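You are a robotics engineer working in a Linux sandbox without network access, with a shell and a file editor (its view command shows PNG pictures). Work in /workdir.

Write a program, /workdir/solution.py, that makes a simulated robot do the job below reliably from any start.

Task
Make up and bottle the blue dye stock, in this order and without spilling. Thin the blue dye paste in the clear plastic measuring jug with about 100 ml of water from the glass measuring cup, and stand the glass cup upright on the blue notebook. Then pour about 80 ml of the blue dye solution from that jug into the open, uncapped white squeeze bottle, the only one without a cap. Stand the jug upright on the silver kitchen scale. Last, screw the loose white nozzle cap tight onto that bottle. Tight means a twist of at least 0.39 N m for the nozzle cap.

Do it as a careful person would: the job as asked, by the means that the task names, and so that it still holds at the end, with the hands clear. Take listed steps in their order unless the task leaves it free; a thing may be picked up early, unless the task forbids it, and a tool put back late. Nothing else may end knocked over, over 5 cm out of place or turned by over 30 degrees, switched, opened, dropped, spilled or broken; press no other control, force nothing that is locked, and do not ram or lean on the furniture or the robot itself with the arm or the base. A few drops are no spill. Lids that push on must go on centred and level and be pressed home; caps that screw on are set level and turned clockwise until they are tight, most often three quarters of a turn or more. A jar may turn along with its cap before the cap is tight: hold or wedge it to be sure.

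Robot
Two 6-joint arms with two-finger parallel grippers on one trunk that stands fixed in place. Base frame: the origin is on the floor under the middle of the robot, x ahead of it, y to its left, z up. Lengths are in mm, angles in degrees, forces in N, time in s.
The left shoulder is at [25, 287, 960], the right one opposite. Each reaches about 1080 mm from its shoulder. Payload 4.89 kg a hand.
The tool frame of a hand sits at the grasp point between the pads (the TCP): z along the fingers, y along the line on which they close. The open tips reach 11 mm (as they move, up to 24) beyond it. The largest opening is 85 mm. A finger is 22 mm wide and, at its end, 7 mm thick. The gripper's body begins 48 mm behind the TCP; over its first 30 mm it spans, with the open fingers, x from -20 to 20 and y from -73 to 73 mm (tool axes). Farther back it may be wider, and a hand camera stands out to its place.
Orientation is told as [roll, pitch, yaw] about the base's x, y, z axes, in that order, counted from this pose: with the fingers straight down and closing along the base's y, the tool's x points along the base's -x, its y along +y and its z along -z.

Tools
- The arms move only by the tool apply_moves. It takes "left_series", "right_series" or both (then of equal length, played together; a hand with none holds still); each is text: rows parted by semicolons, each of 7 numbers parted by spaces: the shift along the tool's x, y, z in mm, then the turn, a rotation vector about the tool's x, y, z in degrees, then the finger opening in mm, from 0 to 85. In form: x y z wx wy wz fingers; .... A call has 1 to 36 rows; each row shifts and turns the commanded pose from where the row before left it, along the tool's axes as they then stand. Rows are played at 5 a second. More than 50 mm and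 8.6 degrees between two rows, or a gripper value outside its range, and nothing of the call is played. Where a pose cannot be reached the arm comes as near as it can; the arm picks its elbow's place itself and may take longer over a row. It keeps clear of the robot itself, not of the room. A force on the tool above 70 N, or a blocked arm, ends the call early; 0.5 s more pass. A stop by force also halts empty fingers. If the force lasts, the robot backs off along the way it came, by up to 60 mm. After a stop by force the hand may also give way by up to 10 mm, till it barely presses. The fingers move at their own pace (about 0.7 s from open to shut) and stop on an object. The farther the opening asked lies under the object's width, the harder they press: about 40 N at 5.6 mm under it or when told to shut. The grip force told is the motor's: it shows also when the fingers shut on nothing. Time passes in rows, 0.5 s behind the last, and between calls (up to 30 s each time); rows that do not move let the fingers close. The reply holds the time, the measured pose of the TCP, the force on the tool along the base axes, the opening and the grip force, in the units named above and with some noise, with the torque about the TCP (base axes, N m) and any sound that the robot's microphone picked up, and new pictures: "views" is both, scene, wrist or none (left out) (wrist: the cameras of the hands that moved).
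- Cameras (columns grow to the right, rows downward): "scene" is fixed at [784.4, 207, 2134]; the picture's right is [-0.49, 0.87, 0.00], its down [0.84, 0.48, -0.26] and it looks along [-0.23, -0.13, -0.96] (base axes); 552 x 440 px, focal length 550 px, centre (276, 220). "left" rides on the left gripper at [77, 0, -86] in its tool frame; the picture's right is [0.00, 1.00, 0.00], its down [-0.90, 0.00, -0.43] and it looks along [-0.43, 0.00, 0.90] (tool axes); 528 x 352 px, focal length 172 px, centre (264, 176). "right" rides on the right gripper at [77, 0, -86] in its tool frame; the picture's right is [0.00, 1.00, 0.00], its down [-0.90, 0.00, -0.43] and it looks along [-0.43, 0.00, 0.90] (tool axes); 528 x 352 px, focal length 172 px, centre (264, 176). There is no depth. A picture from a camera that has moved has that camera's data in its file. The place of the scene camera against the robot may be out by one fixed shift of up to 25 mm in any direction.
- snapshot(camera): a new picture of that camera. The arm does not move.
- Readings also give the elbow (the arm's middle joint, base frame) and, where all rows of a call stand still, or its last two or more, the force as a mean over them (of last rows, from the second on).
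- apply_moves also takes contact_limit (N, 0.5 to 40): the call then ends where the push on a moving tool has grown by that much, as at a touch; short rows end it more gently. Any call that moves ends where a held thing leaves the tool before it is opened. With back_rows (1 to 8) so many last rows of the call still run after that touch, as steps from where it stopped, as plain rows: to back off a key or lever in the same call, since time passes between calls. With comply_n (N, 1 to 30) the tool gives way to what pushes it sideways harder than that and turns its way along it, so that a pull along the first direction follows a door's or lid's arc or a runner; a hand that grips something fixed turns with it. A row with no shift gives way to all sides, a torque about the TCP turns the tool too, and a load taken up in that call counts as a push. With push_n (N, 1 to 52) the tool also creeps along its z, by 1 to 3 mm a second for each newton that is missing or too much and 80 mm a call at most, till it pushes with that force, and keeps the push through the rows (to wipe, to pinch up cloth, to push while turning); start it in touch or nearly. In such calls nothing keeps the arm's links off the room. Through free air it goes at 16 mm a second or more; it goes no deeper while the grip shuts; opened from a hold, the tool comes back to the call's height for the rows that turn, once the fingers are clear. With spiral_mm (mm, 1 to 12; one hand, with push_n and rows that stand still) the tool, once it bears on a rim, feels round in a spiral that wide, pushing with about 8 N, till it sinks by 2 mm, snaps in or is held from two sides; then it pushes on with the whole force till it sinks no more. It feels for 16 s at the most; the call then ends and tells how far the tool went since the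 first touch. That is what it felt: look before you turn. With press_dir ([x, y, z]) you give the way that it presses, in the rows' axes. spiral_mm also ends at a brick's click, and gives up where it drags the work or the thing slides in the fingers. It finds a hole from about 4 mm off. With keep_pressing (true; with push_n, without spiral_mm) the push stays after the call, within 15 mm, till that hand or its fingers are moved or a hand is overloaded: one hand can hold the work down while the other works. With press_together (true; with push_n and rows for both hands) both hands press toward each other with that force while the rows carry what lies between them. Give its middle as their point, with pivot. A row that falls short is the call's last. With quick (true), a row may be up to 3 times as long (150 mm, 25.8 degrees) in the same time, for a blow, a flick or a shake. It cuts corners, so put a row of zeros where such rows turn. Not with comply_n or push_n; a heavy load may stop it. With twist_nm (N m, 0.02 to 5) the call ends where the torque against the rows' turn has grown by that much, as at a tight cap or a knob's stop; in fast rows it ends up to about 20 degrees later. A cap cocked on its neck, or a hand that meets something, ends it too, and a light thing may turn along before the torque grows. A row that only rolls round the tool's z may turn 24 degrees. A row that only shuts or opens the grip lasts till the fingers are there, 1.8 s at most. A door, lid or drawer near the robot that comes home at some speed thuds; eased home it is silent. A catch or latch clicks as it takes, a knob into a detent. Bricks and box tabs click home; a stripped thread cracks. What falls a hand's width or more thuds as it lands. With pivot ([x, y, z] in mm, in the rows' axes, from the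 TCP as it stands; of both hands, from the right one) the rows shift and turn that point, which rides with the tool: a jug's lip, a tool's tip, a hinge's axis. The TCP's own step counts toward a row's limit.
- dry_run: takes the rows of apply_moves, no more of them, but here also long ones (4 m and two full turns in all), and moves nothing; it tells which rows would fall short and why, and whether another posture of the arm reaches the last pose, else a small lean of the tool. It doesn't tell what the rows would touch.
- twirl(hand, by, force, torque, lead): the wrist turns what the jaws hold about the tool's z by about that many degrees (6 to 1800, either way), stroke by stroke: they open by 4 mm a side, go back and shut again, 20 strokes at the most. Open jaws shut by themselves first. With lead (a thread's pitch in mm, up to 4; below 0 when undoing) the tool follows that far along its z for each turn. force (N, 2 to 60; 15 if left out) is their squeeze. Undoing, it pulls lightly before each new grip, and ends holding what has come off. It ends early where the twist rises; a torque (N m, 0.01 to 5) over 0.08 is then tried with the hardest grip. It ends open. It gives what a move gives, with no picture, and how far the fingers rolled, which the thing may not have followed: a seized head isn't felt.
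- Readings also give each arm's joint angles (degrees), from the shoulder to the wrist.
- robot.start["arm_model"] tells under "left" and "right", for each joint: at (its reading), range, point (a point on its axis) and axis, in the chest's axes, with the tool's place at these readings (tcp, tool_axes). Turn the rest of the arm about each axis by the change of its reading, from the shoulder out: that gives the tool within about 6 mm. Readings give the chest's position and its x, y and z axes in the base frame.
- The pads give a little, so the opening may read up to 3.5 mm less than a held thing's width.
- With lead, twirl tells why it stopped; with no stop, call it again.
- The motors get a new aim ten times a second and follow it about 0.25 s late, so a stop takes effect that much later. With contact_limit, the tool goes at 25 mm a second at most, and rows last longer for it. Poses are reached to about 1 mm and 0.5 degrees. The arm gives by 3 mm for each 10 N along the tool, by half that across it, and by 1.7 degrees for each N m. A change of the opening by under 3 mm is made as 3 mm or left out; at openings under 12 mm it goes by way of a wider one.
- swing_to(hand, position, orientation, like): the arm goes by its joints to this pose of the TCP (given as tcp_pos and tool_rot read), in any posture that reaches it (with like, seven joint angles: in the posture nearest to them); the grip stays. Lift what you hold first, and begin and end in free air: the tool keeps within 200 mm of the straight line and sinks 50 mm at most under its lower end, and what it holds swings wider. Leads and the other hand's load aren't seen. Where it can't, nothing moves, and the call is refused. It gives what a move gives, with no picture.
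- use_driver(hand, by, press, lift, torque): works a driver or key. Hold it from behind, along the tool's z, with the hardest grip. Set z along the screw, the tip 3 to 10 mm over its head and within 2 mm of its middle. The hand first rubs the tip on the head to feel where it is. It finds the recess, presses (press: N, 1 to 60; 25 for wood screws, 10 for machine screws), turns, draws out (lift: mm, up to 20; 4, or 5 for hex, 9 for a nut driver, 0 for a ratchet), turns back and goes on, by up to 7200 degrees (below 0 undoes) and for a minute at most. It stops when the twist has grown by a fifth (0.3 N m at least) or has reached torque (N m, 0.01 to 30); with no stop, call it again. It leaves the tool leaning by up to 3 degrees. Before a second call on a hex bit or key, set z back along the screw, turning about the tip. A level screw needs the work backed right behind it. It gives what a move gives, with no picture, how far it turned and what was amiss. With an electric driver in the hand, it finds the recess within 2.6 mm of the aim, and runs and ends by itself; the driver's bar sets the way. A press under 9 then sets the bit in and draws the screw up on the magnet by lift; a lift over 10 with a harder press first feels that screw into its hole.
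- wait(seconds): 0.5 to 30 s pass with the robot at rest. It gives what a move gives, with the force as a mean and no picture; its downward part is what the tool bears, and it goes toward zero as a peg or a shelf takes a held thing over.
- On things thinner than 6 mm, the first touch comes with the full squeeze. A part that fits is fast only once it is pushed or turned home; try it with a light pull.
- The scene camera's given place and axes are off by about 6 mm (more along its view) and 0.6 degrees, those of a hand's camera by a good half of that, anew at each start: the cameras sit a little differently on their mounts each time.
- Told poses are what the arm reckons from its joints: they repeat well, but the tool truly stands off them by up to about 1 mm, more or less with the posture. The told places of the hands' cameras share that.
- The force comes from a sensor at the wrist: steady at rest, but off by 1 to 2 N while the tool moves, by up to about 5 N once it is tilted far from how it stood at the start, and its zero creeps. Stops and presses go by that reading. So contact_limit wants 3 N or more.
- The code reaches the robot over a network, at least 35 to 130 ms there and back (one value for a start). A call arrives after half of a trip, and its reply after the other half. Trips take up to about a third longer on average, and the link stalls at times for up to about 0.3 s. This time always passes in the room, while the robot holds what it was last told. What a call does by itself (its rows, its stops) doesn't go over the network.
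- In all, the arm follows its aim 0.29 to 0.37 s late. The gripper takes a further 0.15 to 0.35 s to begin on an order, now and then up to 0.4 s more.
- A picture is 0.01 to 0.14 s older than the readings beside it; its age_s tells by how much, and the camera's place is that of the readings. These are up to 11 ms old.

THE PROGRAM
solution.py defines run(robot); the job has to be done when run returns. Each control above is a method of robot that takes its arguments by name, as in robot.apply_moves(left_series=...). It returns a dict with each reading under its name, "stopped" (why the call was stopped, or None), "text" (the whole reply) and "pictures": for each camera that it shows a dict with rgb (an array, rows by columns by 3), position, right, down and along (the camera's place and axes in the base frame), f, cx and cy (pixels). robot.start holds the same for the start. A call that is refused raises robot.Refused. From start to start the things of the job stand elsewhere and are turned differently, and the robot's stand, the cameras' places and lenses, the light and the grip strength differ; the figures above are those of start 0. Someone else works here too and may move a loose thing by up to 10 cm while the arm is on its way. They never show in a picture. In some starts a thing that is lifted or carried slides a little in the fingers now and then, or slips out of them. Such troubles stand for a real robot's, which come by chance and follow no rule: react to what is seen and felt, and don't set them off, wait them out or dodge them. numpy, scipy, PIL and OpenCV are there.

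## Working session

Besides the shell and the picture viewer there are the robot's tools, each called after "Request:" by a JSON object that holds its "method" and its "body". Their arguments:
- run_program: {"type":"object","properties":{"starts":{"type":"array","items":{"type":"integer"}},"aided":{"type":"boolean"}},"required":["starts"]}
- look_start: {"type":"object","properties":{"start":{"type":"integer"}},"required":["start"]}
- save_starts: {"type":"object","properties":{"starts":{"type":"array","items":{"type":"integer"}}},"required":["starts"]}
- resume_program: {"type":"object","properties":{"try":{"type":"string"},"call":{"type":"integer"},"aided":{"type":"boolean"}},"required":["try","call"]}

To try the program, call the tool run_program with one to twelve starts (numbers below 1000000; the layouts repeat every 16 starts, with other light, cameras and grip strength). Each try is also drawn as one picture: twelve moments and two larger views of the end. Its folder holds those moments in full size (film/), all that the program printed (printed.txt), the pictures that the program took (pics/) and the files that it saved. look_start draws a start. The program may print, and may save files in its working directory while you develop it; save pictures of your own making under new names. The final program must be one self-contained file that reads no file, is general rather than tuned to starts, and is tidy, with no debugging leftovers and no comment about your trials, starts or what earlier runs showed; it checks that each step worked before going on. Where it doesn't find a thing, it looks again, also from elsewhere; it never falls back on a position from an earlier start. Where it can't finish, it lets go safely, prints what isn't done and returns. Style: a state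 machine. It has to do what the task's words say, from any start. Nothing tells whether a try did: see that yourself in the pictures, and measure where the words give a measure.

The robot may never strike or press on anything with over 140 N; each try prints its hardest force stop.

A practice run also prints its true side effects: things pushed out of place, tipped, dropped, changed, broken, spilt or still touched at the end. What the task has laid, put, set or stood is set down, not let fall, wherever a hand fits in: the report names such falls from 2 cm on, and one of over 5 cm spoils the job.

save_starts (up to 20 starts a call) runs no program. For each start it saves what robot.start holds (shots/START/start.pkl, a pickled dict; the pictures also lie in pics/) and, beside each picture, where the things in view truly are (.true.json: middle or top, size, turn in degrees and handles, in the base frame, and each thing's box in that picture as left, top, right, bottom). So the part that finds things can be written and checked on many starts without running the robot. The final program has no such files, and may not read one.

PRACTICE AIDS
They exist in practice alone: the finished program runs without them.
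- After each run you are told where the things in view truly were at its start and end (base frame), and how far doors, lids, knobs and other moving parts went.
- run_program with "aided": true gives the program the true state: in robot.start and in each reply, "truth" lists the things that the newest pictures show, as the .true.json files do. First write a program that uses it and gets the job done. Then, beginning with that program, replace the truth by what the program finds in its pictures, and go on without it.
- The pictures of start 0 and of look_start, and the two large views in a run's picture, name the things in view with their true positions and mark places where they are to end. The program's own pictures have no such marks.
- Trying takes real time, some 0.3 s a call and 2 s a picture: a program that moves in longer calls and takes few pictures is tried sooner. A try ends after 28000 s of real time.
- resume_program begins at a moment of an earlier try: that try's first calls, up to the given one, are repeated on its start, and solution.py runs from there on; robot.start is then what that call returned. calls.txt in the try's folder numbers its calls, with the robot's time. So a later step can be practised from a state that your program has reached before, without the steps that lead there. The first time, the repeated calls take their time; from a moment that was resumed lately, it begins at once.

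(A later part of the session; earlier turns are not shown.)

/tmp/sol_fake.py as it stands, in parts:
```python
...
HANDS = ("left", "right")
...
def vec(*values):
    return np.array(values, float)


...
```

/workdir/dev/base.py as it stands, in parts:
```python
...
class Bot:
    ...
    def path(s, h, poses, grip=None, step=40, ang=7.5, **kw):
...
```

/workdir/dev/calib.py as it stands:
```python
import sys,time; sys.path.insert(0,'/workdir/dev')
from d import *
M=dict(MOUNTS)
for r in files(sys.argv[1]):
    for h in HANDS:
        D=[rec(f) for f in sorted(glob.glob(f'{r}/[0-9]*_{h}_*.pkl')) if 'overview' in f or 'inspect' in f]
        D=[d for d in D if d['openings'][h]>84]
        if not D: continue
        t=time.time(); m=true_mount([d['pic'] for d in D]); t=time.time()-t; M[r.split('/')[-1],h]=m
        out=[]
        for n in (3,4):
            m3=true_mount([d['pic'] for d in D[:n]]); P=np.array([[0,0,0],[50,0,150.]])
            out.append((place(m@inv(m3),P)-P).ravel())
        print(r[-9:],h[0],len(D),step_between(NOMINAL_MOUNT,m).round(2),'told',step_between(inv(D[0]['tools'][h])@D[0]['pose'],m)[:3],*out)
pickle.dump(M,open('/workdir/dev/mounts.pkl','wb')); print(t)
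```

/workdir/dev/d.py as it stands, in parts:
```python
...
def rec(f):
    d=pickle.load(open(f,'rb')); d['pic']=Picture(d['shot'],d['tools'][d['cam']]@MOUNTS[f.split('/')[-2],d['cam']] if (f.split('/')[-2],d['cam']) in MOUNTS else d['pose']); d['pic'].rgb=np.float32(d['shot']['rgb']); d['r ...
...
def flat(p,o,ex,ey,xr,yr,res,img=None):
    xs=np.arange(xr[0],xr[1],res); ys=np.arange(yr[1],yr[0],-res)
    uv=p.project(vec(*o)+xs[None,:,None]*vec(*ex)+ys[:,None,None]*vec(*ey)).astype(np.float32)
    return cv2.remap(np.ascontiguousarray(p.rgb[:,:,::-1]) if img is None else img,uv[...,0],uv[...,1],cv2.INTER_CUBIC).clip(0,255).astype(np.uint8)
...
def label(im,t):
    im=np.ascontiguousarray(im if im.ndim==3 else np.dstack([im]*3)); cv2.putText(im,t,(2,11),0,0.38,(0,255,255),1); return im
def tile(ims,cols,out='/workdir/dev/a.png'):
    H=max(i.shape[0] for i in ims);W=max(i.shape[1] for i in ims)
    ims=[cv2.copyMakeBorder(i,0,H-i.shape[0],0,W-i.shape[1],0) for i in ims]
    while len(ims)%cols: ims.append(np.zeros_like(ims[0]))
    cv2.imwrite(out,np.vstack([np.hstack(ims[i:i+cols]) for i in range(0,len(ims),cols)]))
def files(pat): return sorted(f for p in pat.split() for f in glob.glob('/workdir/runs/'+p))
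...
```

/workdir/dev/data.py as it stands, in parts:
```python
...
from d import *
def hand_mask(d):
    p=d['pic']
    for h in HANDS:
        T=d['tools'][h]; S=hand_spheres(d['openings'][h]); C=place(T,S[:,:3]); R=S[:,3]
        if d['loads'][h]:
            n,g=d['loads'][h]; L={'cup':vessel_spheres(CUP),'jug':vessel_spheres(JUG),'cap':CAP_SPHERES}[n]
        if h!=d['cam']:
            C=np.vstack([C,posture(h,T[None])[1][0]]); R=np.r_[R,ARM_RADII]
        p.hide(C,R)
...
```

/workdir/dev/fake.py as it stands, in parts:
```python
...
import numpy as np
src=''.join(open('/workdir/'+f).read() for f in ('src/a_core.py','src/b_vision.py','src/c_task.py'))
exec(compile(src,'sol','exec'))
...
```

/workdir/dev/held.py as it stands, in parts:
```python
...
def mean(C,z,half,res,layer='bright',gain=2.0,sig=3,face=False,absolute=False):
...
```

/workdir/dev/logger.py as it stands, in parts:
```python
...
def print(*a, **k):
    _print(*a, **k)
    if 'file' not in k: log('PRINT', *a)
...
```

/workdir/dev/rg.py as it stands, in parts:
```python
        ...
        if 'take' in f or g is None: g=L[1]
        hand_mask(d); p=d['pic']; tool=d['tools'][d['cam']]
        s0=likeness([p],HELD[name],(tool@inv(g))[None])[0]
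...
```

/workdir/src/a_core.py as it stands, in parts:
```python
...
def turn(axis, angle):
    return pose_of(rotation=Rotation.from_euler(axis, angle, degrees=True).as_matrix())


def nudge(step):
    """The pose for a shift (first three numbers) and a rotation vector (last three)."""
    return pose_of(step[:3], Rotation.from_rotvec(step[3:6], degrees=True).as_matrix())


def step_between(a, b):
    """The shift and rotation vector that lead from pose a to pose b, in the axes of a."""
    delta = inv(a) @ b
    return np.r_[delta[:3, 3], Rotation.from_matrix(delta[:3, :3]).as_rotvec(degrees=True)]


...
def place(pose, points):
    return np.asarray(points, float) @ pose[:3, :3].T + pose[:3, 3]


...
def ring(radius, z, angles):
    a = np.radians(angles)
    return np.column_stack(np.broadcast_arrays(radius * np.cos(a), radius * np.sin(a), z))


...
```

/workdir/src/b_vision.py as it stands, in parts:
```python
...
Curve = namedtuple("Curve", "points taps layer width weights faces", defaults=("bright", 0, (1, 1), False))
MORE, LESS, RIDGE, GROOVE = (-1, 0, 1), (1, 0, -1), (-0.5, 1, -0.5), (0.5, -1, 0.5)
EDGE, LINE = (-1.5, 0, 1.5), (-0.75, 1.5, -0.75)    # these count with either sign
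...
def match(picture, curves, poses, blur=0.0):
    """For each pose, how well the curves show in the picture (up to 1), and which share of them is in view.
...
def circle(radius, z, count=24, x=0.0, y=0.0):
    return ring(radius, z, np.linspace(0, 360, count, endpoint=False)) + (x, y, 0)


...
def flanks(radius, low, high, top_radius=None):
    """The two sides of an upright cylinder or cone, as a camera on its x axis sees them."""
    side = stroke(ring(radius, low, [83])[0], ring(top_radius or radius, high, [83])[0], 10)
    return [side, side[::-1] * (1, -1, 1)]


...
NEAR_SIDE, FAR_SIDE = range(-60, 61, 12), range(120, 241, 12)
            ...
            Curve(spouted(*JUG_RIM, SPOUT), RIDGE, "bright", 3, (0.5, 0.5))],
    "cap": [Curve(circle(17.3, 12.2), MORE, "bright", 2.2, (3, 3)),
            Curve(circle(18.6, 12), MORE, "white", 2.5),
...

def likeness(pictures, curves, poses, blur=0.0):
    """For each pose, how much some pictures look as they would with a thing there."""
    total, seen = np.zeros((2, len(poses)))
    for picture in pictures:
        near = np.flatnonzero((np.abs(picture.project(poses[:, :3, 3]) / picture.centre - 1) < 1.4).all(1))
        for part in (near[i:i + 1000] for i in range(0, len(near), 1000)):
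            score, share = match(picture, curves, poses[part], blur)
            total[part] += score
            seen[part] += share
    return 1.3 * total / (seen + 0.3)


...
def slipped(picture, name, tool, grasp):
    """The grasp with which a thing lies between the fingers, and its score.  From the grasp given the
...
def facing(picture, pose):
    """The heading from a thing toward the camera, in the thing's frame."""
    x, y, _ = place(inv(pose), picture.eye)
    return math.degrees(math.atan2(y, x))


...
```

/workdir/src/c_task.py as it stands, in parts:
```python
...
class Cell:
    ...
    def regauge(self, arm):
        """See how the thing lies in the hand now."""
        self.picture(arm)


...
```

```bash
cd /workdir && export OMP_NUM_THREADS=1 OPENBLAS_NUM_THREADS=1 && O=/workdir/dev/a.png python3 dev/rg.py 010_start39 cap all
```

```text
10:39:071 tilt 0 s0 0.56 s 0.59 [0.4 0.  1.9 0. ] [0.4 0.  1.9 0. ] True
10:39:075 tilt 0 s0 0.06 s 0.13 [-1.  -0.7  4.  -0.1] [-1.  -0.7  4.  -0.1] True
10:39:079 tilt 0 s0 0.00 s 0.13 [-0.4 -1.1 11.  -0.1] [-0.4 -1.1 11.  -0.1] True
10:39:083 tilt 0 s0 -0.00 s 0.14 [-1.3  0.1 14.4  0.6] [-1.3  0.1 14.4  0.6] True
10:39:087 tilt 0 s0 0.01 s 0.19 [-0.1  0.1 22.5  0.7] [-0.1  0.1 22.5  0.7] True
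10:39:091 tilt 0 s0 0.01 s 0.20 [-0.9 -1.  22.4  0.8] [-0.9 -1.  22.4  0.8] True
10:39:095 tilt 0 s0 0.01 s 0.17 [-0.9 -0.9 24.9  0.7] [-0.9 -0.9 24.9  0.7] True
7 rms after [ 0.8  0.7 16.8  0.5] mean [-0.6 -0.5 14.5  0.4] before [ 0.8  0.7 16.8  0.5] score [0.13, 0.13, 0.17]
```

View /workdir/dev/a.png

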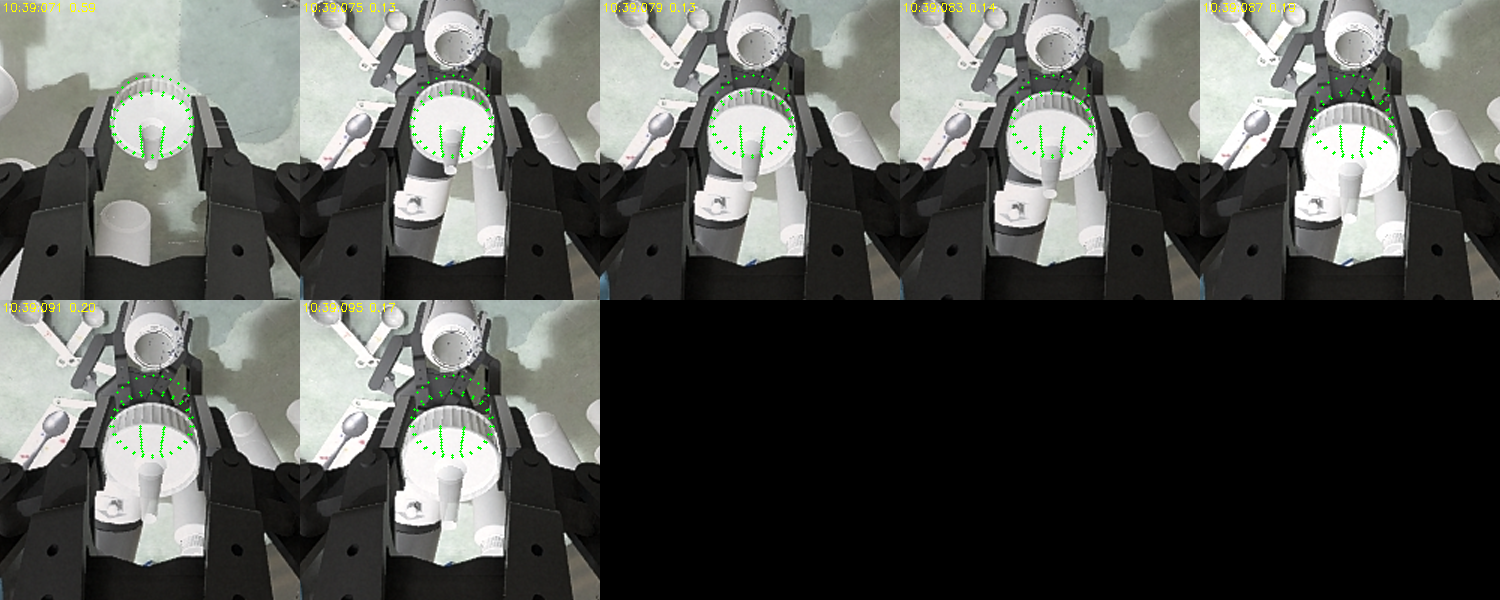

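```bash
cd /workdir && export OMP_NUM_THREADS=1 OPENBLAS_NUM_THREADS=1 && python3 - <<'E'
import re
s=open('dev/data.py').read()
s=s.replace("def hand_mask(d):\n    p=d['pic']\n    for h in HANDS:","def hand_mask(d,own=True):\n    p=d['pic']\n    for h in ([d['cam']] if own else HANDS):")
open('dev/data.py','w').write(s)
E
O=/workdir/dev/a.png python3 dev/rg.py 010_start39 cap all; O=/workdir/dev/b.png python3 dev/rg.py '010_* 009_* 008_*' cap all | cut -c1-150
```

```text
10:39:071 tilt 0 s0 0.56 s 0.59 [0.4 0.  1.9 0. ] [0.4 0.  1.9 0. ] True
10:39:075 tilt 2 s0 0.30 s 0.47 [-1.7 -3.4  4.  -2.1] [-1.  -0.7  4.  -0.1] True
10:39:079 tilt 4 s0 0.16 s 0.43 [-2.3 -4.5  6.3 -4.4] [-0.4 -1.1 11.  -0.1] True
10:39:083 tilt 5 s0 0.31 s 0.46 [-3.2 -4.   7.8 -4.4] [-1.3  0.1 14.4  0.6] True
10:39:087 tilt 5 s0 -0.00 s 0.32 [-2.5 -5.6 10.  -4. ] [-0.1  0.1 22.5  0.7] True
10:39:091 tilt 5 s0 0.37 s 0.38 [-3.3 -6.7 10.  -3.6] [-0.9 -1.  22.4  0.8] True
10:39:095 tilt 5 s0 0.23 s 0.36 [-3.  -6.1  8.5 -4.1] [-0.9 -0.9 24.9  0.7] True
7 rms after [2.5 4.8 7.5 3.6] mean [-2.2 -4.3  6.9 -3.2] before [ 0.8  0.7 16.8  0.5] score [0.32, 0.35, 0.43]
09:12:065 tilt 0 s0 0.50 s 0.51 [-0.5  0.2  0.7 -0.1] [-0.5  0.2  0.7 -0.1] True
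09:12:078 tilt 0 s0 0.51 s 0.53 [-0.4  1.2  0.8 -0.1] [-0.4  1.2  0.8 -0.1] True
09:12:079 tilt 0 s0 0.57 s 0.57 [-0.1  0.7  0.2 -0.1] [-0.1  0.7  0.2 -0.1] True
09:2:085 tilt 0 s0 0.56 s 0.59 [-0.2  0.2 -0.2 -0.2] [-0.2  0.2 -0.2 -0.2] True
09:2:089 tilt 0 s0 0.53 s 0.56 [-0.4 -0.1 -0.6 -0.4] [-0.4 -0.1 -0.6 -0.4] True
10:13:071 tilt 0 s0 0.46 s 0.51 [-0.9 -1.5  0.3 -0.3] [-0.9 -1.5  0.3 -0.3] True
10:13:075 tilt 0 s0 0.32 s 0.38 [ 0.8  1.1  0.3 -0.4] [ 0.8  1.1  0.3 -0.4] True
10:23:065 tilt 0 s0 0.51 s 0.60 [-0.5  0.1 -0.6 -0.1] [-0.5  0.1 -0.6 -0.1] True
10:23:069 tilt 0 s0 0.41 s 0.49 [ 0.  -0.5 -1.1 -0.4] [ 0.  -0.5 -1.1 -0.4] True
10:28:067 tilt 14 s0 0.13 s 0.36 [ -2.6   7.5  12.9 -12.6] [-0.1 -0.7  0.   0.7] True
10:28:080 tilt 13 s0 0.41 s 0.42 [ -2.5   7.4  13.1 -13.5] [-0.  -0.8  0.2 -0.2] True
10:28:081 tilt 4 s0 0.34 s 0.51 [-1.1  3.3  4.3 -4. ] [-0.1 -0.7 -0.4 -0.2] True
10:3:067 tilt 0 s0 0.52 s 0.56 [-0.   1.2  0.6 -0.1] [-0.   1.2  0.6 -0.1] True
10:3:071 tilt 4 s0 0.28 s 0.40 [2.8 0.5 6.  4.3] [ 0.6 -0.3  6.4  7.9] True
10:39:071 tilt 0 s0 0.56 s 0.59 [0.4 0.  1.9 0. ] [0.4 0.  1.9 0. ] True
10:39:075 tilt 2 s0 0.30 s 0.47 [-1.7 -3.4  4.  -2.1] [-1.  -0.7  4.  -0.1] True
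10:39:079 tilt 4 s0 0.16 s 0.43 [-2.3 -4.5  6.3 -4.4] [-0.4 -1.1 11.  -0.1] True
10:39:083 tilt 5 s0 0.31 s 0.46 [-3.2 -4.   7.8 -4.4] [-1.3  0.1 14.4  0.6] True
10:39:087 tilt 5 s0 -0.00 s 0.32 [-2.5 -5.6 10.  -4. ] [-0.1  0.1 22.5  0.7] True
10:39:091 tilt 5 s0 0.37 s 0.38 [-3.3 -6.7 10.  -3.6] [-0.9 -1.  22.4  0.8] True
10:39:095 tilt 5 s0 0.23 s 0.36 [-3.  -6.1  8.5 -4.1] [-0.9 -0.9 24.9  0.7] True
10:4:069 tilt 0 s0 0.56 s 0.58 [ 0.4 -0.2  0.8 -0.3] [ 0.4 -0.2  0.8 -0.3] True
10:4:076 tilt 0 s0 0.60 s 0.62 [ 0.4  0.   0.9 -0.1] [ 0.4  0.   0.9 -0.1] True
10:4:077 tilt 0 s0 0.61 s 0.64 [ 0.6 -0.6  0.3 -0.1] [ 0.6 -0.6  0.3 -0.1] True
10:58:065 tilt 0 s0 0.57 s 0.58 [-0.2  0.   0.  -0.3] [-0.2  0.   0.  -0.3] True
10:58:069 tilt 0 s0 0.41 s 0.45 [-0.3 -0.9 -0.6 -0.1] [-0.3 -0.9 -0.6 -0.1] True
10:6:099 tilt 0 s0 0.60 s 0.62 [-0.1 -0.3  0.4 -0.1] [-0.1 -0.3  0.4 -0.1] True
10:6:103 tilt 0 s0 0.56 s 0.59 [0.1 0.1 0.2 0.9] [0.1 0.1 0.2 0.9] True
28 rms after [1.6 3.2 5.3 4.1] mean [-0.7 -0.4  3.1 -1.8] before [0.5 0.7 8.5 1.5] score [0.32, 0.37, 0.51]
```

View /workdir/dev/a.png

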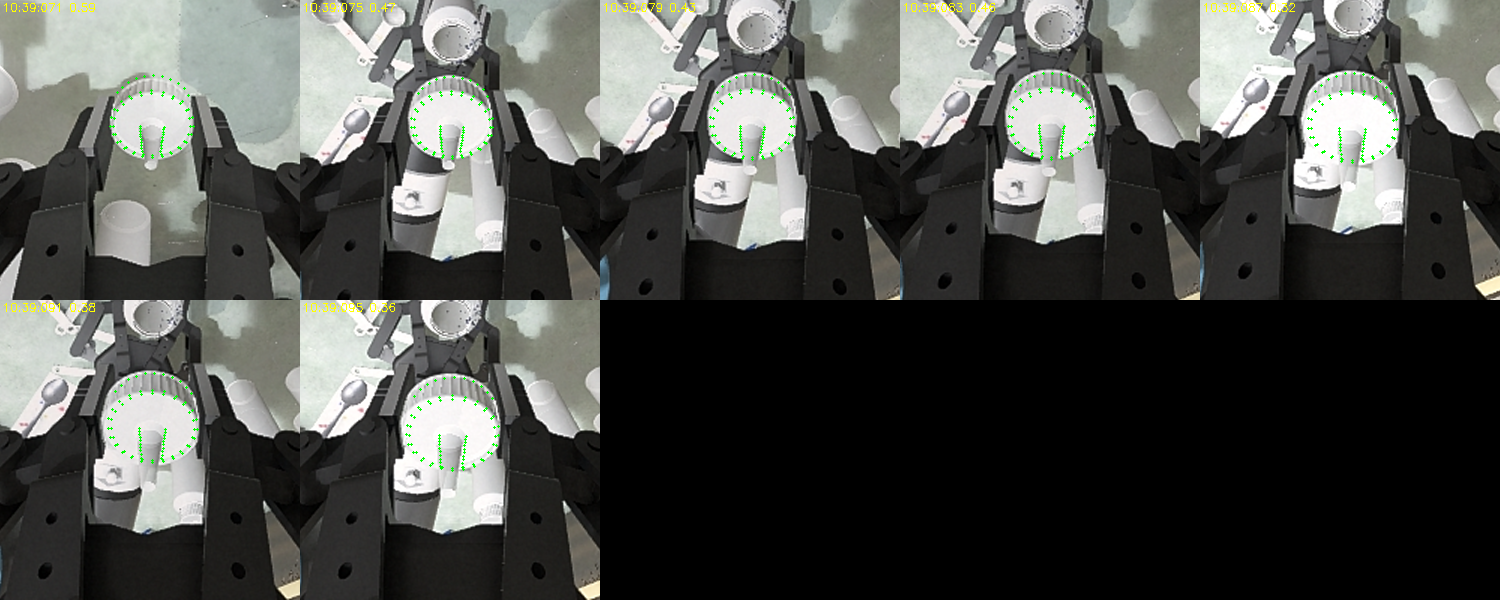

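View /workdir/dev/b.png

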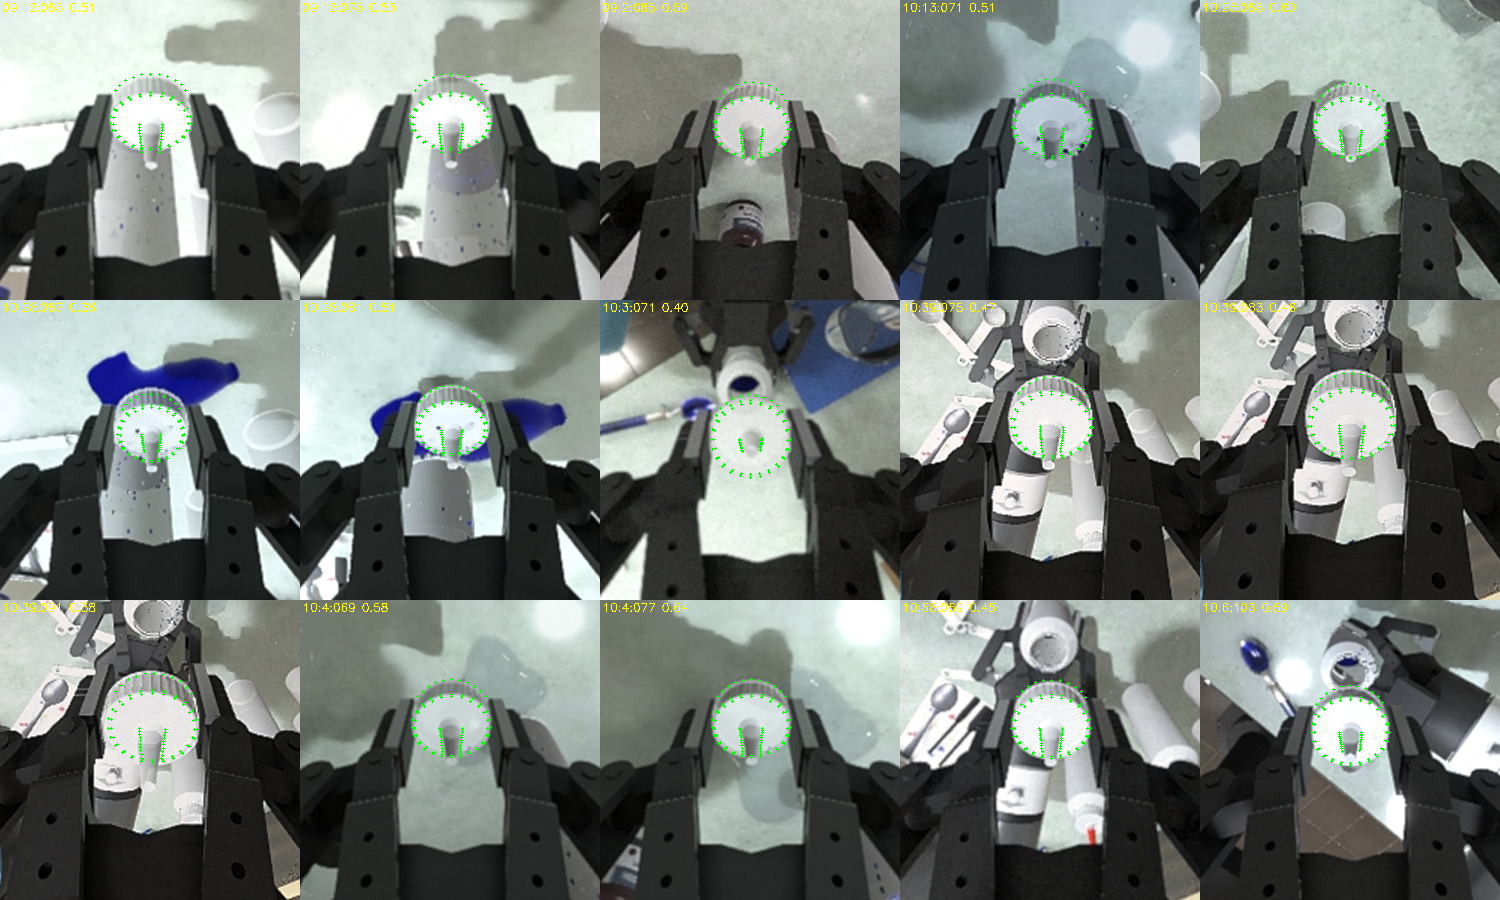

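```bash
cd /workdir && export OMP_NUM_THREADS=1 OPENBLAS_NUM_THREADS=1 && for d in runs/009* runs/010*; do echo "# $d"; grep -E "HELD|take" $d/log.txt | sed -E 's/ F \[.*//; s/ +/ /g' | cut -c1-110; done | head -150
```

```text
# runs/009_start12
 take left cup [4]
 HELD call 29 cup err [ 2.8 -0.8 -1.2 -3. ] tilt 18.0 z 1051.9 w 78.3
 HELD call 74 cup err [ 3.1 -0.5 -1.5 3.8] tilt 0.2 z 978.5 w 78.3
 take right jug [3]
 MOVED call 94 fetch/take/move/follow/play jug [565. -61. 956. 0.] -> [566. -65. 956. 0.] -151.0
 MOVED call 95 fetch/take/grip/play jug [566. -65. 956. 0.] -> [570. -65. 959. 3.] -148.0
 HELD call 96 jug err [-0.1 5.9 3.8 2.6] tilt 0.4 z 967.3 w 6.1
 HELD call 102 jug err [-1.2 5.2 0.4 -3.3] tilt 42.3 z 1059.7 w 6.1
 HELD call 140 jug err [ 0.2 6.1 -1.5 3.8] tilt 0.2 z 986.5 w 6.1
 take left cap [67]
# runs/009_start2
 take left cup [8]
 take right jug [4]
 MOVED call 91 fetch/take/move/follow/play jug [ 565. -111. 956. 0.] -> [ 560. -109. 956. 0.] -148.0
 MOVED call 92 fetch/take/grip/play jug [ 560. -109. 956. 0.] -> [ 561. -106. 959. 3.] -149.0
 HELD call 93 jug err [ 0.3 -5.5 3.4 2.7] tilt 0.3 z 967.6 w 6.0
 HELD call 99 jug err [-0.9 -5.1 4.6 -3. ] tilt 42.0 z 1059.7 w 6.0
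 HELD call 177 jug err [ 0.5 -5.4 3.2 2.9] tilt 0.1 z 984.8 w 6.0
 take left cap [6]
# runs/010_start13
 take left cup [8]
 take right jug [4]
 HELD call 98 jug err [-2.3 2.1 -5.2 4.3] tilt 0.7 z 964.9 w 7.0
 take left cap [9]
 call 167 fetch/take/move/follow/play stopped in row 5 (left hand): the force on the tool changed by as much a
 take left cap [9]
 call 182 fetch/take/move/follow/play stopped in row 5 (left hand): the force on the tool changed by as much a
 take left cap [9]
 call 197 fetch/take/move/follow/play stopped in row 5 (left hand): the force on the tool changed by as much a
 take left cap [9]
 call 212 fetch/take/move/follow/play stopped in row 5 (left hand): the force on the tool changed by as much a
 take left cap [9]
# runs/010_start23
 take left cup [8]
 HELD call 21 cup err [ 1.5 -1.5 -2.4 2.9] tilt 0.1 z 966.4 w 78.5
 HELD call 28 cup err [ 1.2 -3.6 -7.9 1.6] tilt 5.4 z 975.9 w 77.9
 HELD call 29 cup err [ 2.9 -3.7 -11.9 -1.3] tilt 14.3 z 1043.2 w 78.5
 HELD call 40 cup err [ 4.4 -3.3 -12.9 -4.6] tilt 36.6 z 1018.4 w 78.5
 HELD call 85 cup err [ 6.8 -3.5 -15.4 -5.7] tilt 15.7 z 1016.6 w 78.5
 HELD call 86 cup err [ 7.5 -2.9 -15.8 8.6] tilt 0.4 z 980.8 w 78.5
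 take right jug [4]
 HELD call 109 jug err [-2. 1.9 -5.7 4.5] tilt 0.5 z 965.5 w 7.1
 take left cap [4]
# runs/010_start28
 take left cup [4]
 HELD call 45 cup err [ 2.2 -0.9 -0.7 -1.7] tilt 42.7 z 1021.2 w 78.8
 HELD call 77 cup err [ 2.5 -0.2 -0.5 2.5] tilt 0.5 z 980.5 w 78.8
 take right jug [3]
 HELD call 99 jug err [-2.7 -1. -5.6 4.5] tilt 0.5 z 965.4 w 7.3
 HELD call 159 jug err [-2. -0.9 -2. -1.2] tilt 1.2 z 920.4 w 7.9
 take left cap [67]
# runs/010_start3
 take left cup [12]
 HELD call 41 cup err [-0.6 -1.1 -2.1 -0.6] tilt 36.6 z 1018.7 w 78.8
 HELD call 45 cup err [ 1.5 0.2 -1.9 -3.5] tilt 42.5 z 1020.5 w 78.4
 HELD call 80 cup err [ 2.5 -0. -2.5 3.7] tilt 0.3 z 1104.5 w 78.4
 take right jug [4]
 HELD call 105 jug err [-1.8 1.3 -5.4 4.9] tilt 1.1 z 964.1 w 7.2
 HELD call 144 jug err [-0. 2. -4.2 6.1] tilt 63.9 z 1078.4 w 7.2
 HELD call 151 jug err [-1.2 2.1 -4.8 9.9] tilt 0.1 z 984.8 w 7.2
 take left cap [85]
 HELD call 176 cap err [ 0.6 -0.1 4.2 3.7] tilt 0.3 z 1042.8 w 37.2
 HELD call 189 cap err [ 0.8 -0.1 5.7 5.8] tilt 0.2 z 1209.3 w 37.2
# runs/010_start39
 take left cup [8]
 HELD call 80 cup err [ 1.9 -0.5 -1.4 -0.5] tilt 22.5 z 1011.2 w 78.5
 HELD call 83 cup err [ 2.9 -1.5 -2.7 -2.5] tilt 16.5 z 1028.3 w 78.5
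 HELD call 84 cup err [ 2.8 -0.9 -3. 2.5] tilt 0.5 z 982.1 w 78.5
 take right jug [4]
 HELD call 106 jug err [-1.5 0.4 -5. 4.3] tilt 0.7 z 965.8 w 7.2
 HELD call 118 jug err [-3.5 1.3 -5.8 5.5] tilt 45.5 z 1042.9 w 7.2
 HELD call 137 jug err [-3.9 -0.5 -4.7 6.8] tilt 65.2 z 1082.1 w 7.2
 HELD call 156 jug err [-3.1 -0.2 -3.5 8.8] tilt 46.2 z 1059.8 w 6.8
 HELD call 160 jug err [-2.8 -1.1 -2.5 12.8] tilt 0.2 z 984.6 w 6.8
 HELD call 164 jug err [-3.1 -1. -1.3 15.7] tilt 0.3 z 930.4 w 6.5
 take left cap [4]
 HELD call 185 cap err [-0.4 -0.7 4.6 -0.1] tilt 0.1 z 1071.4 w 37.2
 HELD call 198 cap err [-0.9 -0.9 9.6 -0.1] tilt 0.1 z 1069.4 w 37.2
 HELD call 223 cap err [ 0. -0.4 13.7 -0.2] tilt 0.2 z 1175.3 w 37.2
 HELD call 247 cap err [-0.8 -0.9 20.3 0.9] tilt 0.1 z 1176.7 w 36.8
 HELD call 254 cap err [-0.1 0.1 22.5 0.7] tilt 0.3 z 1143.5 w 36.8
 HELD call 293 cap err [-0.9 -0.9 24.9 0.7] tilt 0.3 z 1141.1 w 36.8
 HELD call 304 cap err [-5.3 3.1 27.8 58.8] tilt 0.2 z 980.2 w 30.0
# runs/010_start4
 take left cup [8]
 HELD call 77 cup err [1. 0.3 0.3 2.6] tilt 0.4 z 980.8 w 78.3
 take right jug [4]
 HELD call 101 jug err [-2.3 0.9 -5. 4.3] tilt 0.7 z 964.8 w 7.3
 HELD call 154 jug err [-2.6 1.5 -3.3 9.8] tilt 0.2 z 984.3 w 6.8
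 take left cap [8]
# runs/010_start58
 take left cup [8]
 take right jug [4]
 HELD call 95 jug err [-1.4 1.7 -6.1 4.2] tilt 0.8 z 964.8 w 7.1
 HELD call 150 jug err [-1.2 1.6 -1.2 -0.6] tilt 0.6 z 919.4 w 8.2
 take left cap [16]
# runs/010_start6
 take left cup [2]
 HELD call 129 cup err [ 1.2 -0.9 -0.7 -2.1] tilt 22.1 z 996.2 w 80.4
 HELD call 133 cup err [ 1.6 -0.5 -1.8 2.9] tilt 0.1 z 979.8 w 80.4
 take right jug [4]
 HELD call 156 jug err [-3.3 1.8 -5.7 4.1] tilt 0.9 z 964.4 w 7.2
 HELD call 213 jug err [-2.3 2.2 -5.1 7.8] tilt 0.2 z 986.0 w 7.2
 HELD call 220 jug err [-2.5 2.7 -3.7 5.2] tilt 0.8 z 926.9 w 7.2
 take left cap [33]
```

```bash
cd /workdir && export OMP_NUM_THREADS=1 OPENBLAS_NUM_THREADS=1 && sed -i 's/        hand_mask(d); p=d/        os.environ.get("NM") or hand_mask(d); p=d/' dev/rg.py && NM=1 O=/workdir/dev/b.png python3 dev/rg.py '010_* 009_* 008_*' cap all | cut -c1-150
```

```text
09:12:065 tilt 0 s0 0.59 s 0.60 [-0.5  0.2  0.7 -0.1] [-0.5  0.2  0.7 -0.1] True
09:12:078 tilt 0 s0 0.61 s 0.62 [-0.4  1.2  0.8 -0.1] [-0.4  1.2  0.8 -0.1] True
09:12:079 tilt 0 s0 0.65 s 0.66 [-0.1  0.7  0.2 -0.1] [-0.1  0.7  0.2 -0.1] True
09:2:085 tilt 0 s0 0.63 s 0.64 [-0.2  0.2 -0.2 -0.2] [-0.2  0.2 -0.2 -0.2] True
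09:2:089 tilt 0 s0 0.59 s 0.60 [-0.4 -0.1 -0.6 -0.4] [-0.4 -0.1 -0.6 -0.4] True
10:13:071 tilt 0 s0 0.55 s 0.57 [-0.9 -1.5  0.3 -0.3] [-0.9 -1.5  0.3 -0.3] True
10:13:075 tilt 0 s0 0.40 s 0.45 [ 0.8  1.1  0.3 -0.4] [ 0.8  1.1  0.3 -0.4] True
10:23:065 tilt 0 s0 0.58 s 0.67 [-0.5  0.1 -0.6 -0.1] [-0.5  0.1 -0.6 -0.1] True
10:23:069 tilt 0 s0 0.50 s 0.59 [ 0.  -0.5 -1.1 -0.4] [ 0.  -0.5 -1.1 -0.4] True
10:28:067 tilt 0 s0 0.28 s 0.33 [-0.1 -0.7  0.   0.7] [-0.1 -0.7  0.   0.7] True
10:28:080 tilt 0 s0 0.46 s 0.46 [-0.  -0.8  0.2 -0.2] [-0.  -0.8  0.2 -0.2] True
10:28:081 tilt 0 s0 0.55 s 0.56 [-0.1 -0.7 -0.4 -0.2] [-0.1 -0.7 -0.4 -0.2] True
10:3:067 tilt 0 s0 0.60 s 0.63 [-0.   1.2  0.6 -0.1] [-0.   1.2  0.6 -0.1] True
10:3:071 tilt 3 s0 0.38 s 0.49 [2.8 0.5 5.7 4.7] [ 0.6 -0.3  6.4  7.9] True
10:39:071 tilt 0 s0 0.64 s 0.66 [0.4 0.  1.9 0. ] [0.4 0.  1.9 0. ] True
10:39:075 tilt 2 s0 0.41 s 0.55 [-1.5 -3.1  3.4 -1.8] [-1.  -0.7  4.  -0.1] True
10:39:079 tilt 3 s0 0.23 s 0.51 [-1.1 -3.2  4.5 -3.2] [-0.4 -1.1 11.  -0.1] True
10:39:083 tilt 3 s0 0.39 s 0.54 [-2.6 -1.6  4.3 -2.2] [-1.3  0.1 14.4  0.6] True
10:39:087 tilt 2 s0 0.09 s 0.49 [-1.8 -2.4  4.1 -0.8] [-0.1  0.1 22.5  0.7] True
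10:39:091 tilt 1 s0 0.46 s 0.48 [-2.7 -3.5  4.  -0.3] [-0.9 -1.  22.4  0.8] True
10:39:095 tilt 2 s0 0.42 s 0.51 [-2.7 -3.3  6.5 -0.5] [-0.9 -0.9 24.9  0.7] True
10:4:069 tilt 0 s0 0.65 s 0.65 [ 0.4 -0.2  0.8 -0.3] [ 0.4 -0.2  0.8 -0.3] True
10:4:076 tilt 0 s0 0.68 s 0.69 [ 0.4  0.   0.9 -0.1] [ 0.4  0.   0.9 -0.1] True
10:4:077 tilt 0 s0 0.69 s 0.70 [ 0.6 -0.6  0.3 -0.1] [ 0.6 -0.6  0.3 -0.1] True
10:58:065 tilt 0 s0 0.63 s 0.64 [-0.2  0.   0.  -0.3] [-0.2  0.   0.  -0.3] True
10:58:069 tilt 0 s0 0.49 s 0.52 [-0.3 -0.9 -0.6 -0.1] [-0.3 -0.9 -0.6 -0.1] True
10:6:099 tilt 0 s0 0.67 s 0.68 [-0.1 -0.3  0.4 -0.1] [-0.1 -0.3  0.4 -0.1] True
10:6:103 tilt 0 s0 0.63 s 0.64 [0.1 0.1 0.2 0.9] [0.1 0.1 0.2 0.9] True
28 rms after [1.2 1.5 2.4 1.2] mean [-0.4 -0.6  1.3 -0.2] before [0.5 0.7 8.5 1.5] score [0.33, 0.47, 0.59]
```

```bash
cd /workdir && export OMP_NUM_THREADS=1 OPENBLAS_NUM_THREADS=1 && python3 dev/calib.py '007_* 008_*' >/dev/null 2>&1; cat > dev/capm.py <<'E'
import sys,time; sys.path.insert(0,'/workdir/dev')
from data import *
C=[]
for f in files('009_*/*regauge.pkl 01*/*regauge.pkl'):
    d=rec(f); L=d['loads'][d['cam']]
    if not L or L[0]!='cap' or 'cap' not in d['fresh']: continue
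    t=d['truth']['cap']; tool=d['tools'][d['cam']]; H=tool@inv(L[1])
    if t['tilt']>2: continue
    T=H.copy(); T[:3,3]+=t['centre']-place(H,(0,0,17))
    C.append((d,T,tool,L[1]))
if __name__=='__main__':
    ims=[]
    for d,T,tool,g in C:
        p=d['pic']; F=T@turn('z',facing(p,T)); v=F[:3,0]
        o=place(F,(0,0,12)); a=o-p.eye; a/=norm(a); ex=F[:3,1]; ey=np.cross(ex,a); ey*=np.sign(ey[2])
        ims.append(label(flat(p,o,ex,ey,(-28,28),(-28,28),0.25),d['tag']))
    tile(ims,7)
E
python3 dev/capm.py
```

```text
(no output)
```

View /workdir/dev/a.png

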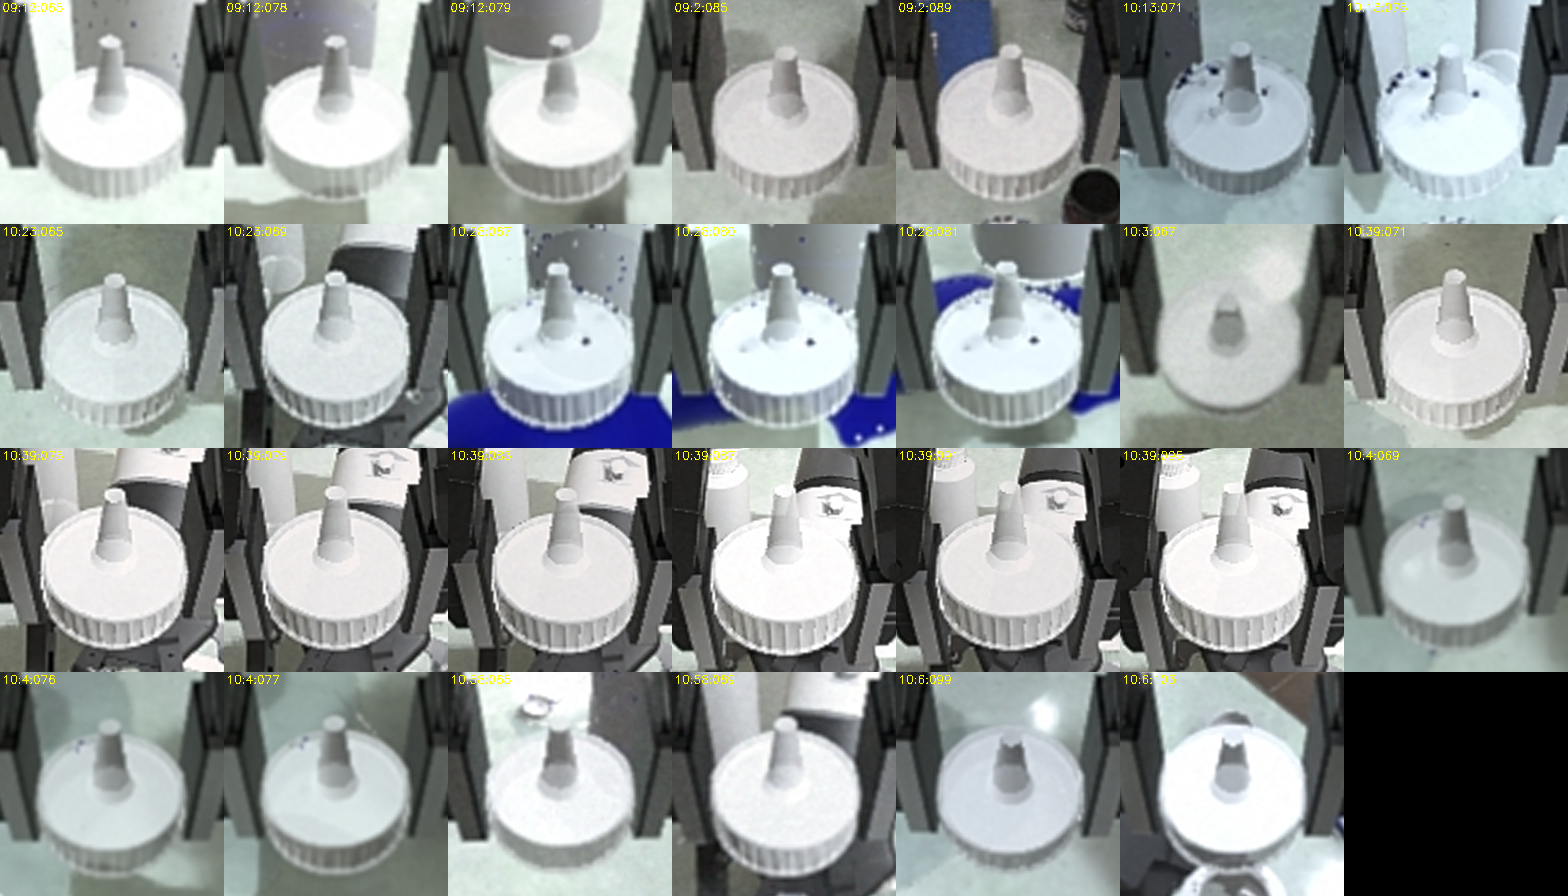

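```bash
cd /workdir && export OMP_NUM_THREADS=1 OPENBLAS_NUM_THREADS=1 && cat > /tmp/c1.py <<'E'
import sys; sys.path.insert(0,'/workdir/dev')
from capm import *
def scan(name,mk,rs):
    S=np.array([[np.mean([match(d['pic'],[c],T[None])[0][0] for c in mk(r)]) for r in rs] for d,T,_,_ in C])
    i=S.mean(0).argmax(); print(name,'best %.2f mean %.2f p10 %.2f'%(rs[i],S[:,i].mean(),np.percentile(S[:,i],10)),'argmax sd %.2f'%np.std(rs[S.argmax(1)]),'med %.2f'%np.median(rs[S.argmax(1)]))
rs=np.arange(15,22,0.1)
for w in (0.8,1.2,2):
  print('w',w)
  scan('top near',lambda r:[Curve(ring(r,12,NEAR_SIDE),MORE,'bright',w,faces=True)],rs)
  scan('top side',lambda r:[Curve(ring(r,12,np.arange(78,124,5)+a),MORE,'bright',w,faces=True) for a in (0,157)],rs)
  scan('top far',lambda r:[Curve(ring(r,12,FAR_SIDE),MORE,'bright',w,faces=True)],rs)
  scan('top far white',lambda r:[Curve(ring(r,12,FAR_SIDE),MORE,'white',w,faces=True)],rs)
  scan('bottom edge',lambda r:[Curve(ring(r,0,NEAR_SIDE),EDGE,'bright',w,faces=True)],rs)
  scan('bottom white',lambda r:[Curve(ring(r,0,NEAR_SIDE),MORE,'white',w,faces=True)],rs)
  scan('skirt side',lambda r:[Curve(s,LESS,'bright',w,faces=True) for s in flanks(r,1,11)],rs)
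  scan('skirt side M',lambda r:[Curve(s,MORE,'bright',w,faces=True) for s in flanks(r,1,11)],rs)
  scan('tip near z',lambda z:[Curve(ring(2.6,z,range(-60,61,20)),MORE,'bright',w,faces=True)],np.arange(28,38,0.1))
  scan('foot near z',lambda z:[Curve(ring(4.8,z,range(-60,61,20)),LESS,'bright',w,faces=True)],np.arange(10,20,0.1))
  scan('nozzle',lambda r:[Curve(s,LESS,'bright',w,faces=True) for s in flanks(r,16,30,r-1.6)],np.arange(3,7,0.1))
E
python3 /tmp/c1.py
```

```text
w 0.8
top near best 18.10 mean 0.72 p10 0.61 argmax sd 0.49 med 18.10
top side best 18.20 mean 0.71 p10 0.64 argmax sd 0.43 med 18.10
top far best 18.40 mean 0.41 p10 0.13 argmax sd 1.42 med 18.00
top far white best 18.50 mean 0.27 p10 0.06 argmax sd 1.42 med 18.80
bottom edge best 19.10 mean 0.53 p10 0.21 argmax sd 1.21 med 18.70
bottom white best 19.30 mean 0.29 p10 0.01 argmax sd 1.41 med 19.20
skirt side best 21.90 mean 0.46 p10 -0.04 argmax sd 0.45 med 21.90
skirt side M best 19.10 mean 0.75 p10 0.70 argmax sd 0.72 med 19.90
tip near z best 33.60 mean 0.45 p10 0.32 argmax sd 0.61 med 33.50
foot near z best 15.70 mean 0.47 p10 0.38 argmax sd 1.53 med 15.60
nozzle best 4.30 mean 0.51 p10 0.32 argmax sd 0.70 med 4.20
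w 1.2
top near best 18.00 mean 0.76 p10 0.68 argmax sd 0.58 med 17.80
top side best 17.60 mean 0.74 p10 0.67 argmax sd 0.45 med 17.50
top far best 17.50 mean 0.43 p10 0.15 argmax sd 1.29 med 17.80
top far white best 18.40 mean 0.29 p10 0.06 argmax sd 1.38 med 18.50
bottom edge best 19.00 mean 0.54 p10 0.16 argmax sd 1.10 med 18.40
bottom white best 19.40 mean 0.32 p10 0.04 argmax sd 1.41 med 19.20
skirt side best 21.90 mean 0.46 p10 -0.06 argmax sd 0.49 med 21.90
skirt side M best 18.80 mean 0.76 p10 0.71 argmax sd 0.79 med 19.90
tip near z best 33.50 mean 0.43 p10 0.31 argmax sd 0.73 med 33.60
foot near z best 15.40 mean 0.48 p10 0.35 argmax sd 1.89 med 15.30
nozzle best 4.50 mean 0.53 p10 0.34 argmax sd 0.74 med 4.40
w 2
top near best 17.10 mean 0.78 p10 0.71 argmax sd 0.51 med 17.00
top side best 17.10 mean 0.80 p10 0.72 argmax sd 0.42 med 17.10
top far best 17.20 mean 0.48 p10 0.26 argmax sd 1.16 med 17.30
top far white best 18.30 mean 0.30 p10 0.06 argmax sd 1.62 med 18.40
bottom edge best 17.70 mean 0.51 p10 0.25 argmax sd 1.66 med 17.50
bottom white best 19.90 mean 0.32 p10 0.03 argmax sd 1.70 med 19.20
skirt side best 21.90 mean 0.24 p10 -0.42 argmax sd 2.66 med 21.90
skirt side M best 18.00 mean 0.77 p10 0.72 argmax sd 1.27 med 18.60
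tip near z best 33.10 mean 0.34 p10 0.22 argmax sd 1.29 med 33.10
foot near z best 14.50 mean 0.51 p10 0.33 argmax sd 2.63 med 14.80
nozzle best 5.00 mean 0.54 p10 0.36 argmax sd 0.72 med 5.00
```

```bash
cd /workdir && export OMP_NUM_THREADS=1 OPENBLAS_NUM_THREADS=1 && cat > /tmp/c2.py <<'E'
import sys; sys.path.insert(0,'/workdir/dev')
from capm import *
import capm
M={}
M['old']=IN_HAND['cap']
M['a']=[Curve(ring(18.1,12,range(-125,126,10)),MORE,'bright',0.8,(3,3),True),
  Curve(ring(18.2,12,FAR_SIDE),MORE,'bright',0.8,(0.7,0.7),True),
  Curve(ring(19.1,0,NEAR_SIDE),EDGE,'bright',0.8,(1,1),True),
  Curve(ring(2.6,33.6,range(-60,61,20)),MORE,'bright',0.8,(0.7,0.7),True),
  Curve(ring(4.8,15.6,range(-60,61,20)),LESS,'bright',0.8,(0.5,0.5),True),
  *(Curve(s,LESS,'bright',0.8,(0.4,0.4),True) for s in flanks(4.3,16,30,2.7))]
M['b']=M['a']+[Curve(circle(17.1,12),MORE,'bright',2,(2,2))]
rng=np.random.default_rng(1)
for k,m in M.items():
    IN_HAND['cap']=m; R=[]
    for d,T,tool,g in C:
        gt=inv(T)@tool
        for j in range(3):
            st=vec(rng.uniform(-5,5),0,rng.uniform(-8,8),0,rng.uniform(-8,8),0)*(j>0)
            g0=gt@nudge(st)
            g2,s=slipped(d['pic'],'cap',tool,g0); e=step_between(gt,g2); H=tool@inv(g2)
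            eb=(H[:3,3]-T[:3,3])@tool[:3,:3]
            R.append((*eb,e[4],s,j))
    R=np.array(R)
    for j in (R[:,5]==0,R[:,5]>0): print(k,'mean',R[j,:4].mean(0),'sd',R[j,:4].std(0),'max',abs(R[j,:4]).max(0),'score',np.percentile(R[j,4],[0,10,50]).round(2).tolist())
E
time python3 /tmp/c2.py
```

```text
old mean [-0.6  0.   1.   0.2] sd [1.4 0.5 0.9 1. ] max [5.2 1.5 2.3 2.4] score [0.33, 0.47, 0.6]
old mean [-1.1  0.   1.1  0.9] sd [2.6 0.5 2.8 3.5] max [12.5  1.5 11.3 13.5] score [0.34, 0.44, 0.59]
a mean [-0.2 -0.  -0.   0.5] sd [0.7 0.5 0.7 0.8] max [1.6 1.1 1.4 2. ] score [0.45, 0.59, 0.63]
a mean [-0.3 -0.   0.6 -0.3] sd [0.9 0.5 1.5 2.1] max [2.1 1.2 3.5 5.7] score [0.44, 0.56, 0.62]
b mean [-0.3  0.   0.1  0.4] sd [0.7 0.5 0.7 0.9] max [1.6 1.1 1.4 3.1] score [0.48, 0.6, 0.66]
b mean [-0.2  0.  -0.   0.5] sd [1.1 0.5 1.4 2.3] max [3.3 1.3 4.7 6.1] score [0.45, 0.57, 0.63]
real	1m19.052s
user	1m18.483s
sys	0m0.520s
```

```bash
cd /workdir && export OMP_NUM_THREADS=1 OPENBLAS_NUM_THREADS=1 && python3 - <<'E'
s=open('src/b_vision.py').read()
a=s.index('    "cap": [Curve(circle(17.3, 12.2)'); b=s.index('}\n\n\ndef likeness')
s=s[:a]+'''    "cap": [Curve(circle(17.1, 12), MORE, "bright", 2, (1.5, 1.5)),
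            Curve(ring(18.1, 12, range(-125, 126, 10)), MORE, "bright", 0.8, (3, 3), True),
            Curve(ring(18.2, 12, FAR_SIDE), MORE, "bright", 0.8, (0.7, 0.7), True),
            Curve(ring(19.1, 0, NEAR_SIDE), EDGE, "bright", 0.8, (1, 1), True),
            Curve(ring(2.6, 33.6, NEAR_SIDE[::2]), MORE, "bright", 0.8, (0.7, 0.7), True),      # the nozzle
            Curve(ring(4.8, 15.6, NEAR_SIDE[::2]), LESS, "bright", 0.8, (0.5, 0.5), True),
            *(Curve(side, LESS, "bright", 0.8, (0.4, 0.4), True) for side in flanks(4.3, 16, 30, 2.7))],
'''+s[b:]
open('src/b_vision.py','w').write(s)
E
(for o in "G=0.05 NM=1" "G=0.1 NM=1"; do echo cup $o; env $o O=/tmp/x.png python3 dev/rg.py '010_*3* 010_*8' cup | tail -1; done; echo cap; G=0.05 NM=1 O=/tmp/x.png python3 dev/rg.py '010_* 009_*' cap )> /tmp/o1.txt &
(for o in "G=0.05" "G=0.1"; do echo cup $o; env $o O=/tmp/x2.png python3 dev/rg.py '010_*3* 010_*8' cup | tail -1; done) > /tmp/o2.txt; wait; cat /tmp/o1.txt /tmp/o2.txt
```

```text
cup G=0.05 NM=1
80 rms after [2.3 1.4 2.  1.4] mean [-1.6 -0.7  1.5  0.3] before [2.  1.6 5.5 2.6] score [0.43, 0.51, 0.57]
cup G=0.1 NM=1
80 rms after [1.5 1.3 1.5 1.1] mean [-0.9 -0.6  0.7 -0. ] before [2.  1.6 5.5 2.6] score [0.43, 0.53, 0.57]
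cap
10:3:071 tilt 6 s0 0.40 s 0.51 [1.3 0.1 5.9 2.2] [ 0.6 -0.3  6.4  7.9] True
28 rms after [0.6 0.7 1.3 0.8] mean [-0.1 -0.2  0.5 -0.3] before [0.5 0.7 8.5 1.5] score [0.47, 0.6, 0.64]
cup G=0.05
80 rms after [1.9 1.3 1.7 1.4] mean [-1.2  0.   0.9 -0.1] before [2.  1.6 5.5 2.6] score [0.42, 0.51, 0.56]
cup G=0.1
80 rms after [1.5 1.5 1.4 1.2] mean [-0.9 -0.2  0.5 -0.1] before [2.  1.6 5.5 2.6] score [0.44, 0.52, 0.57]
```

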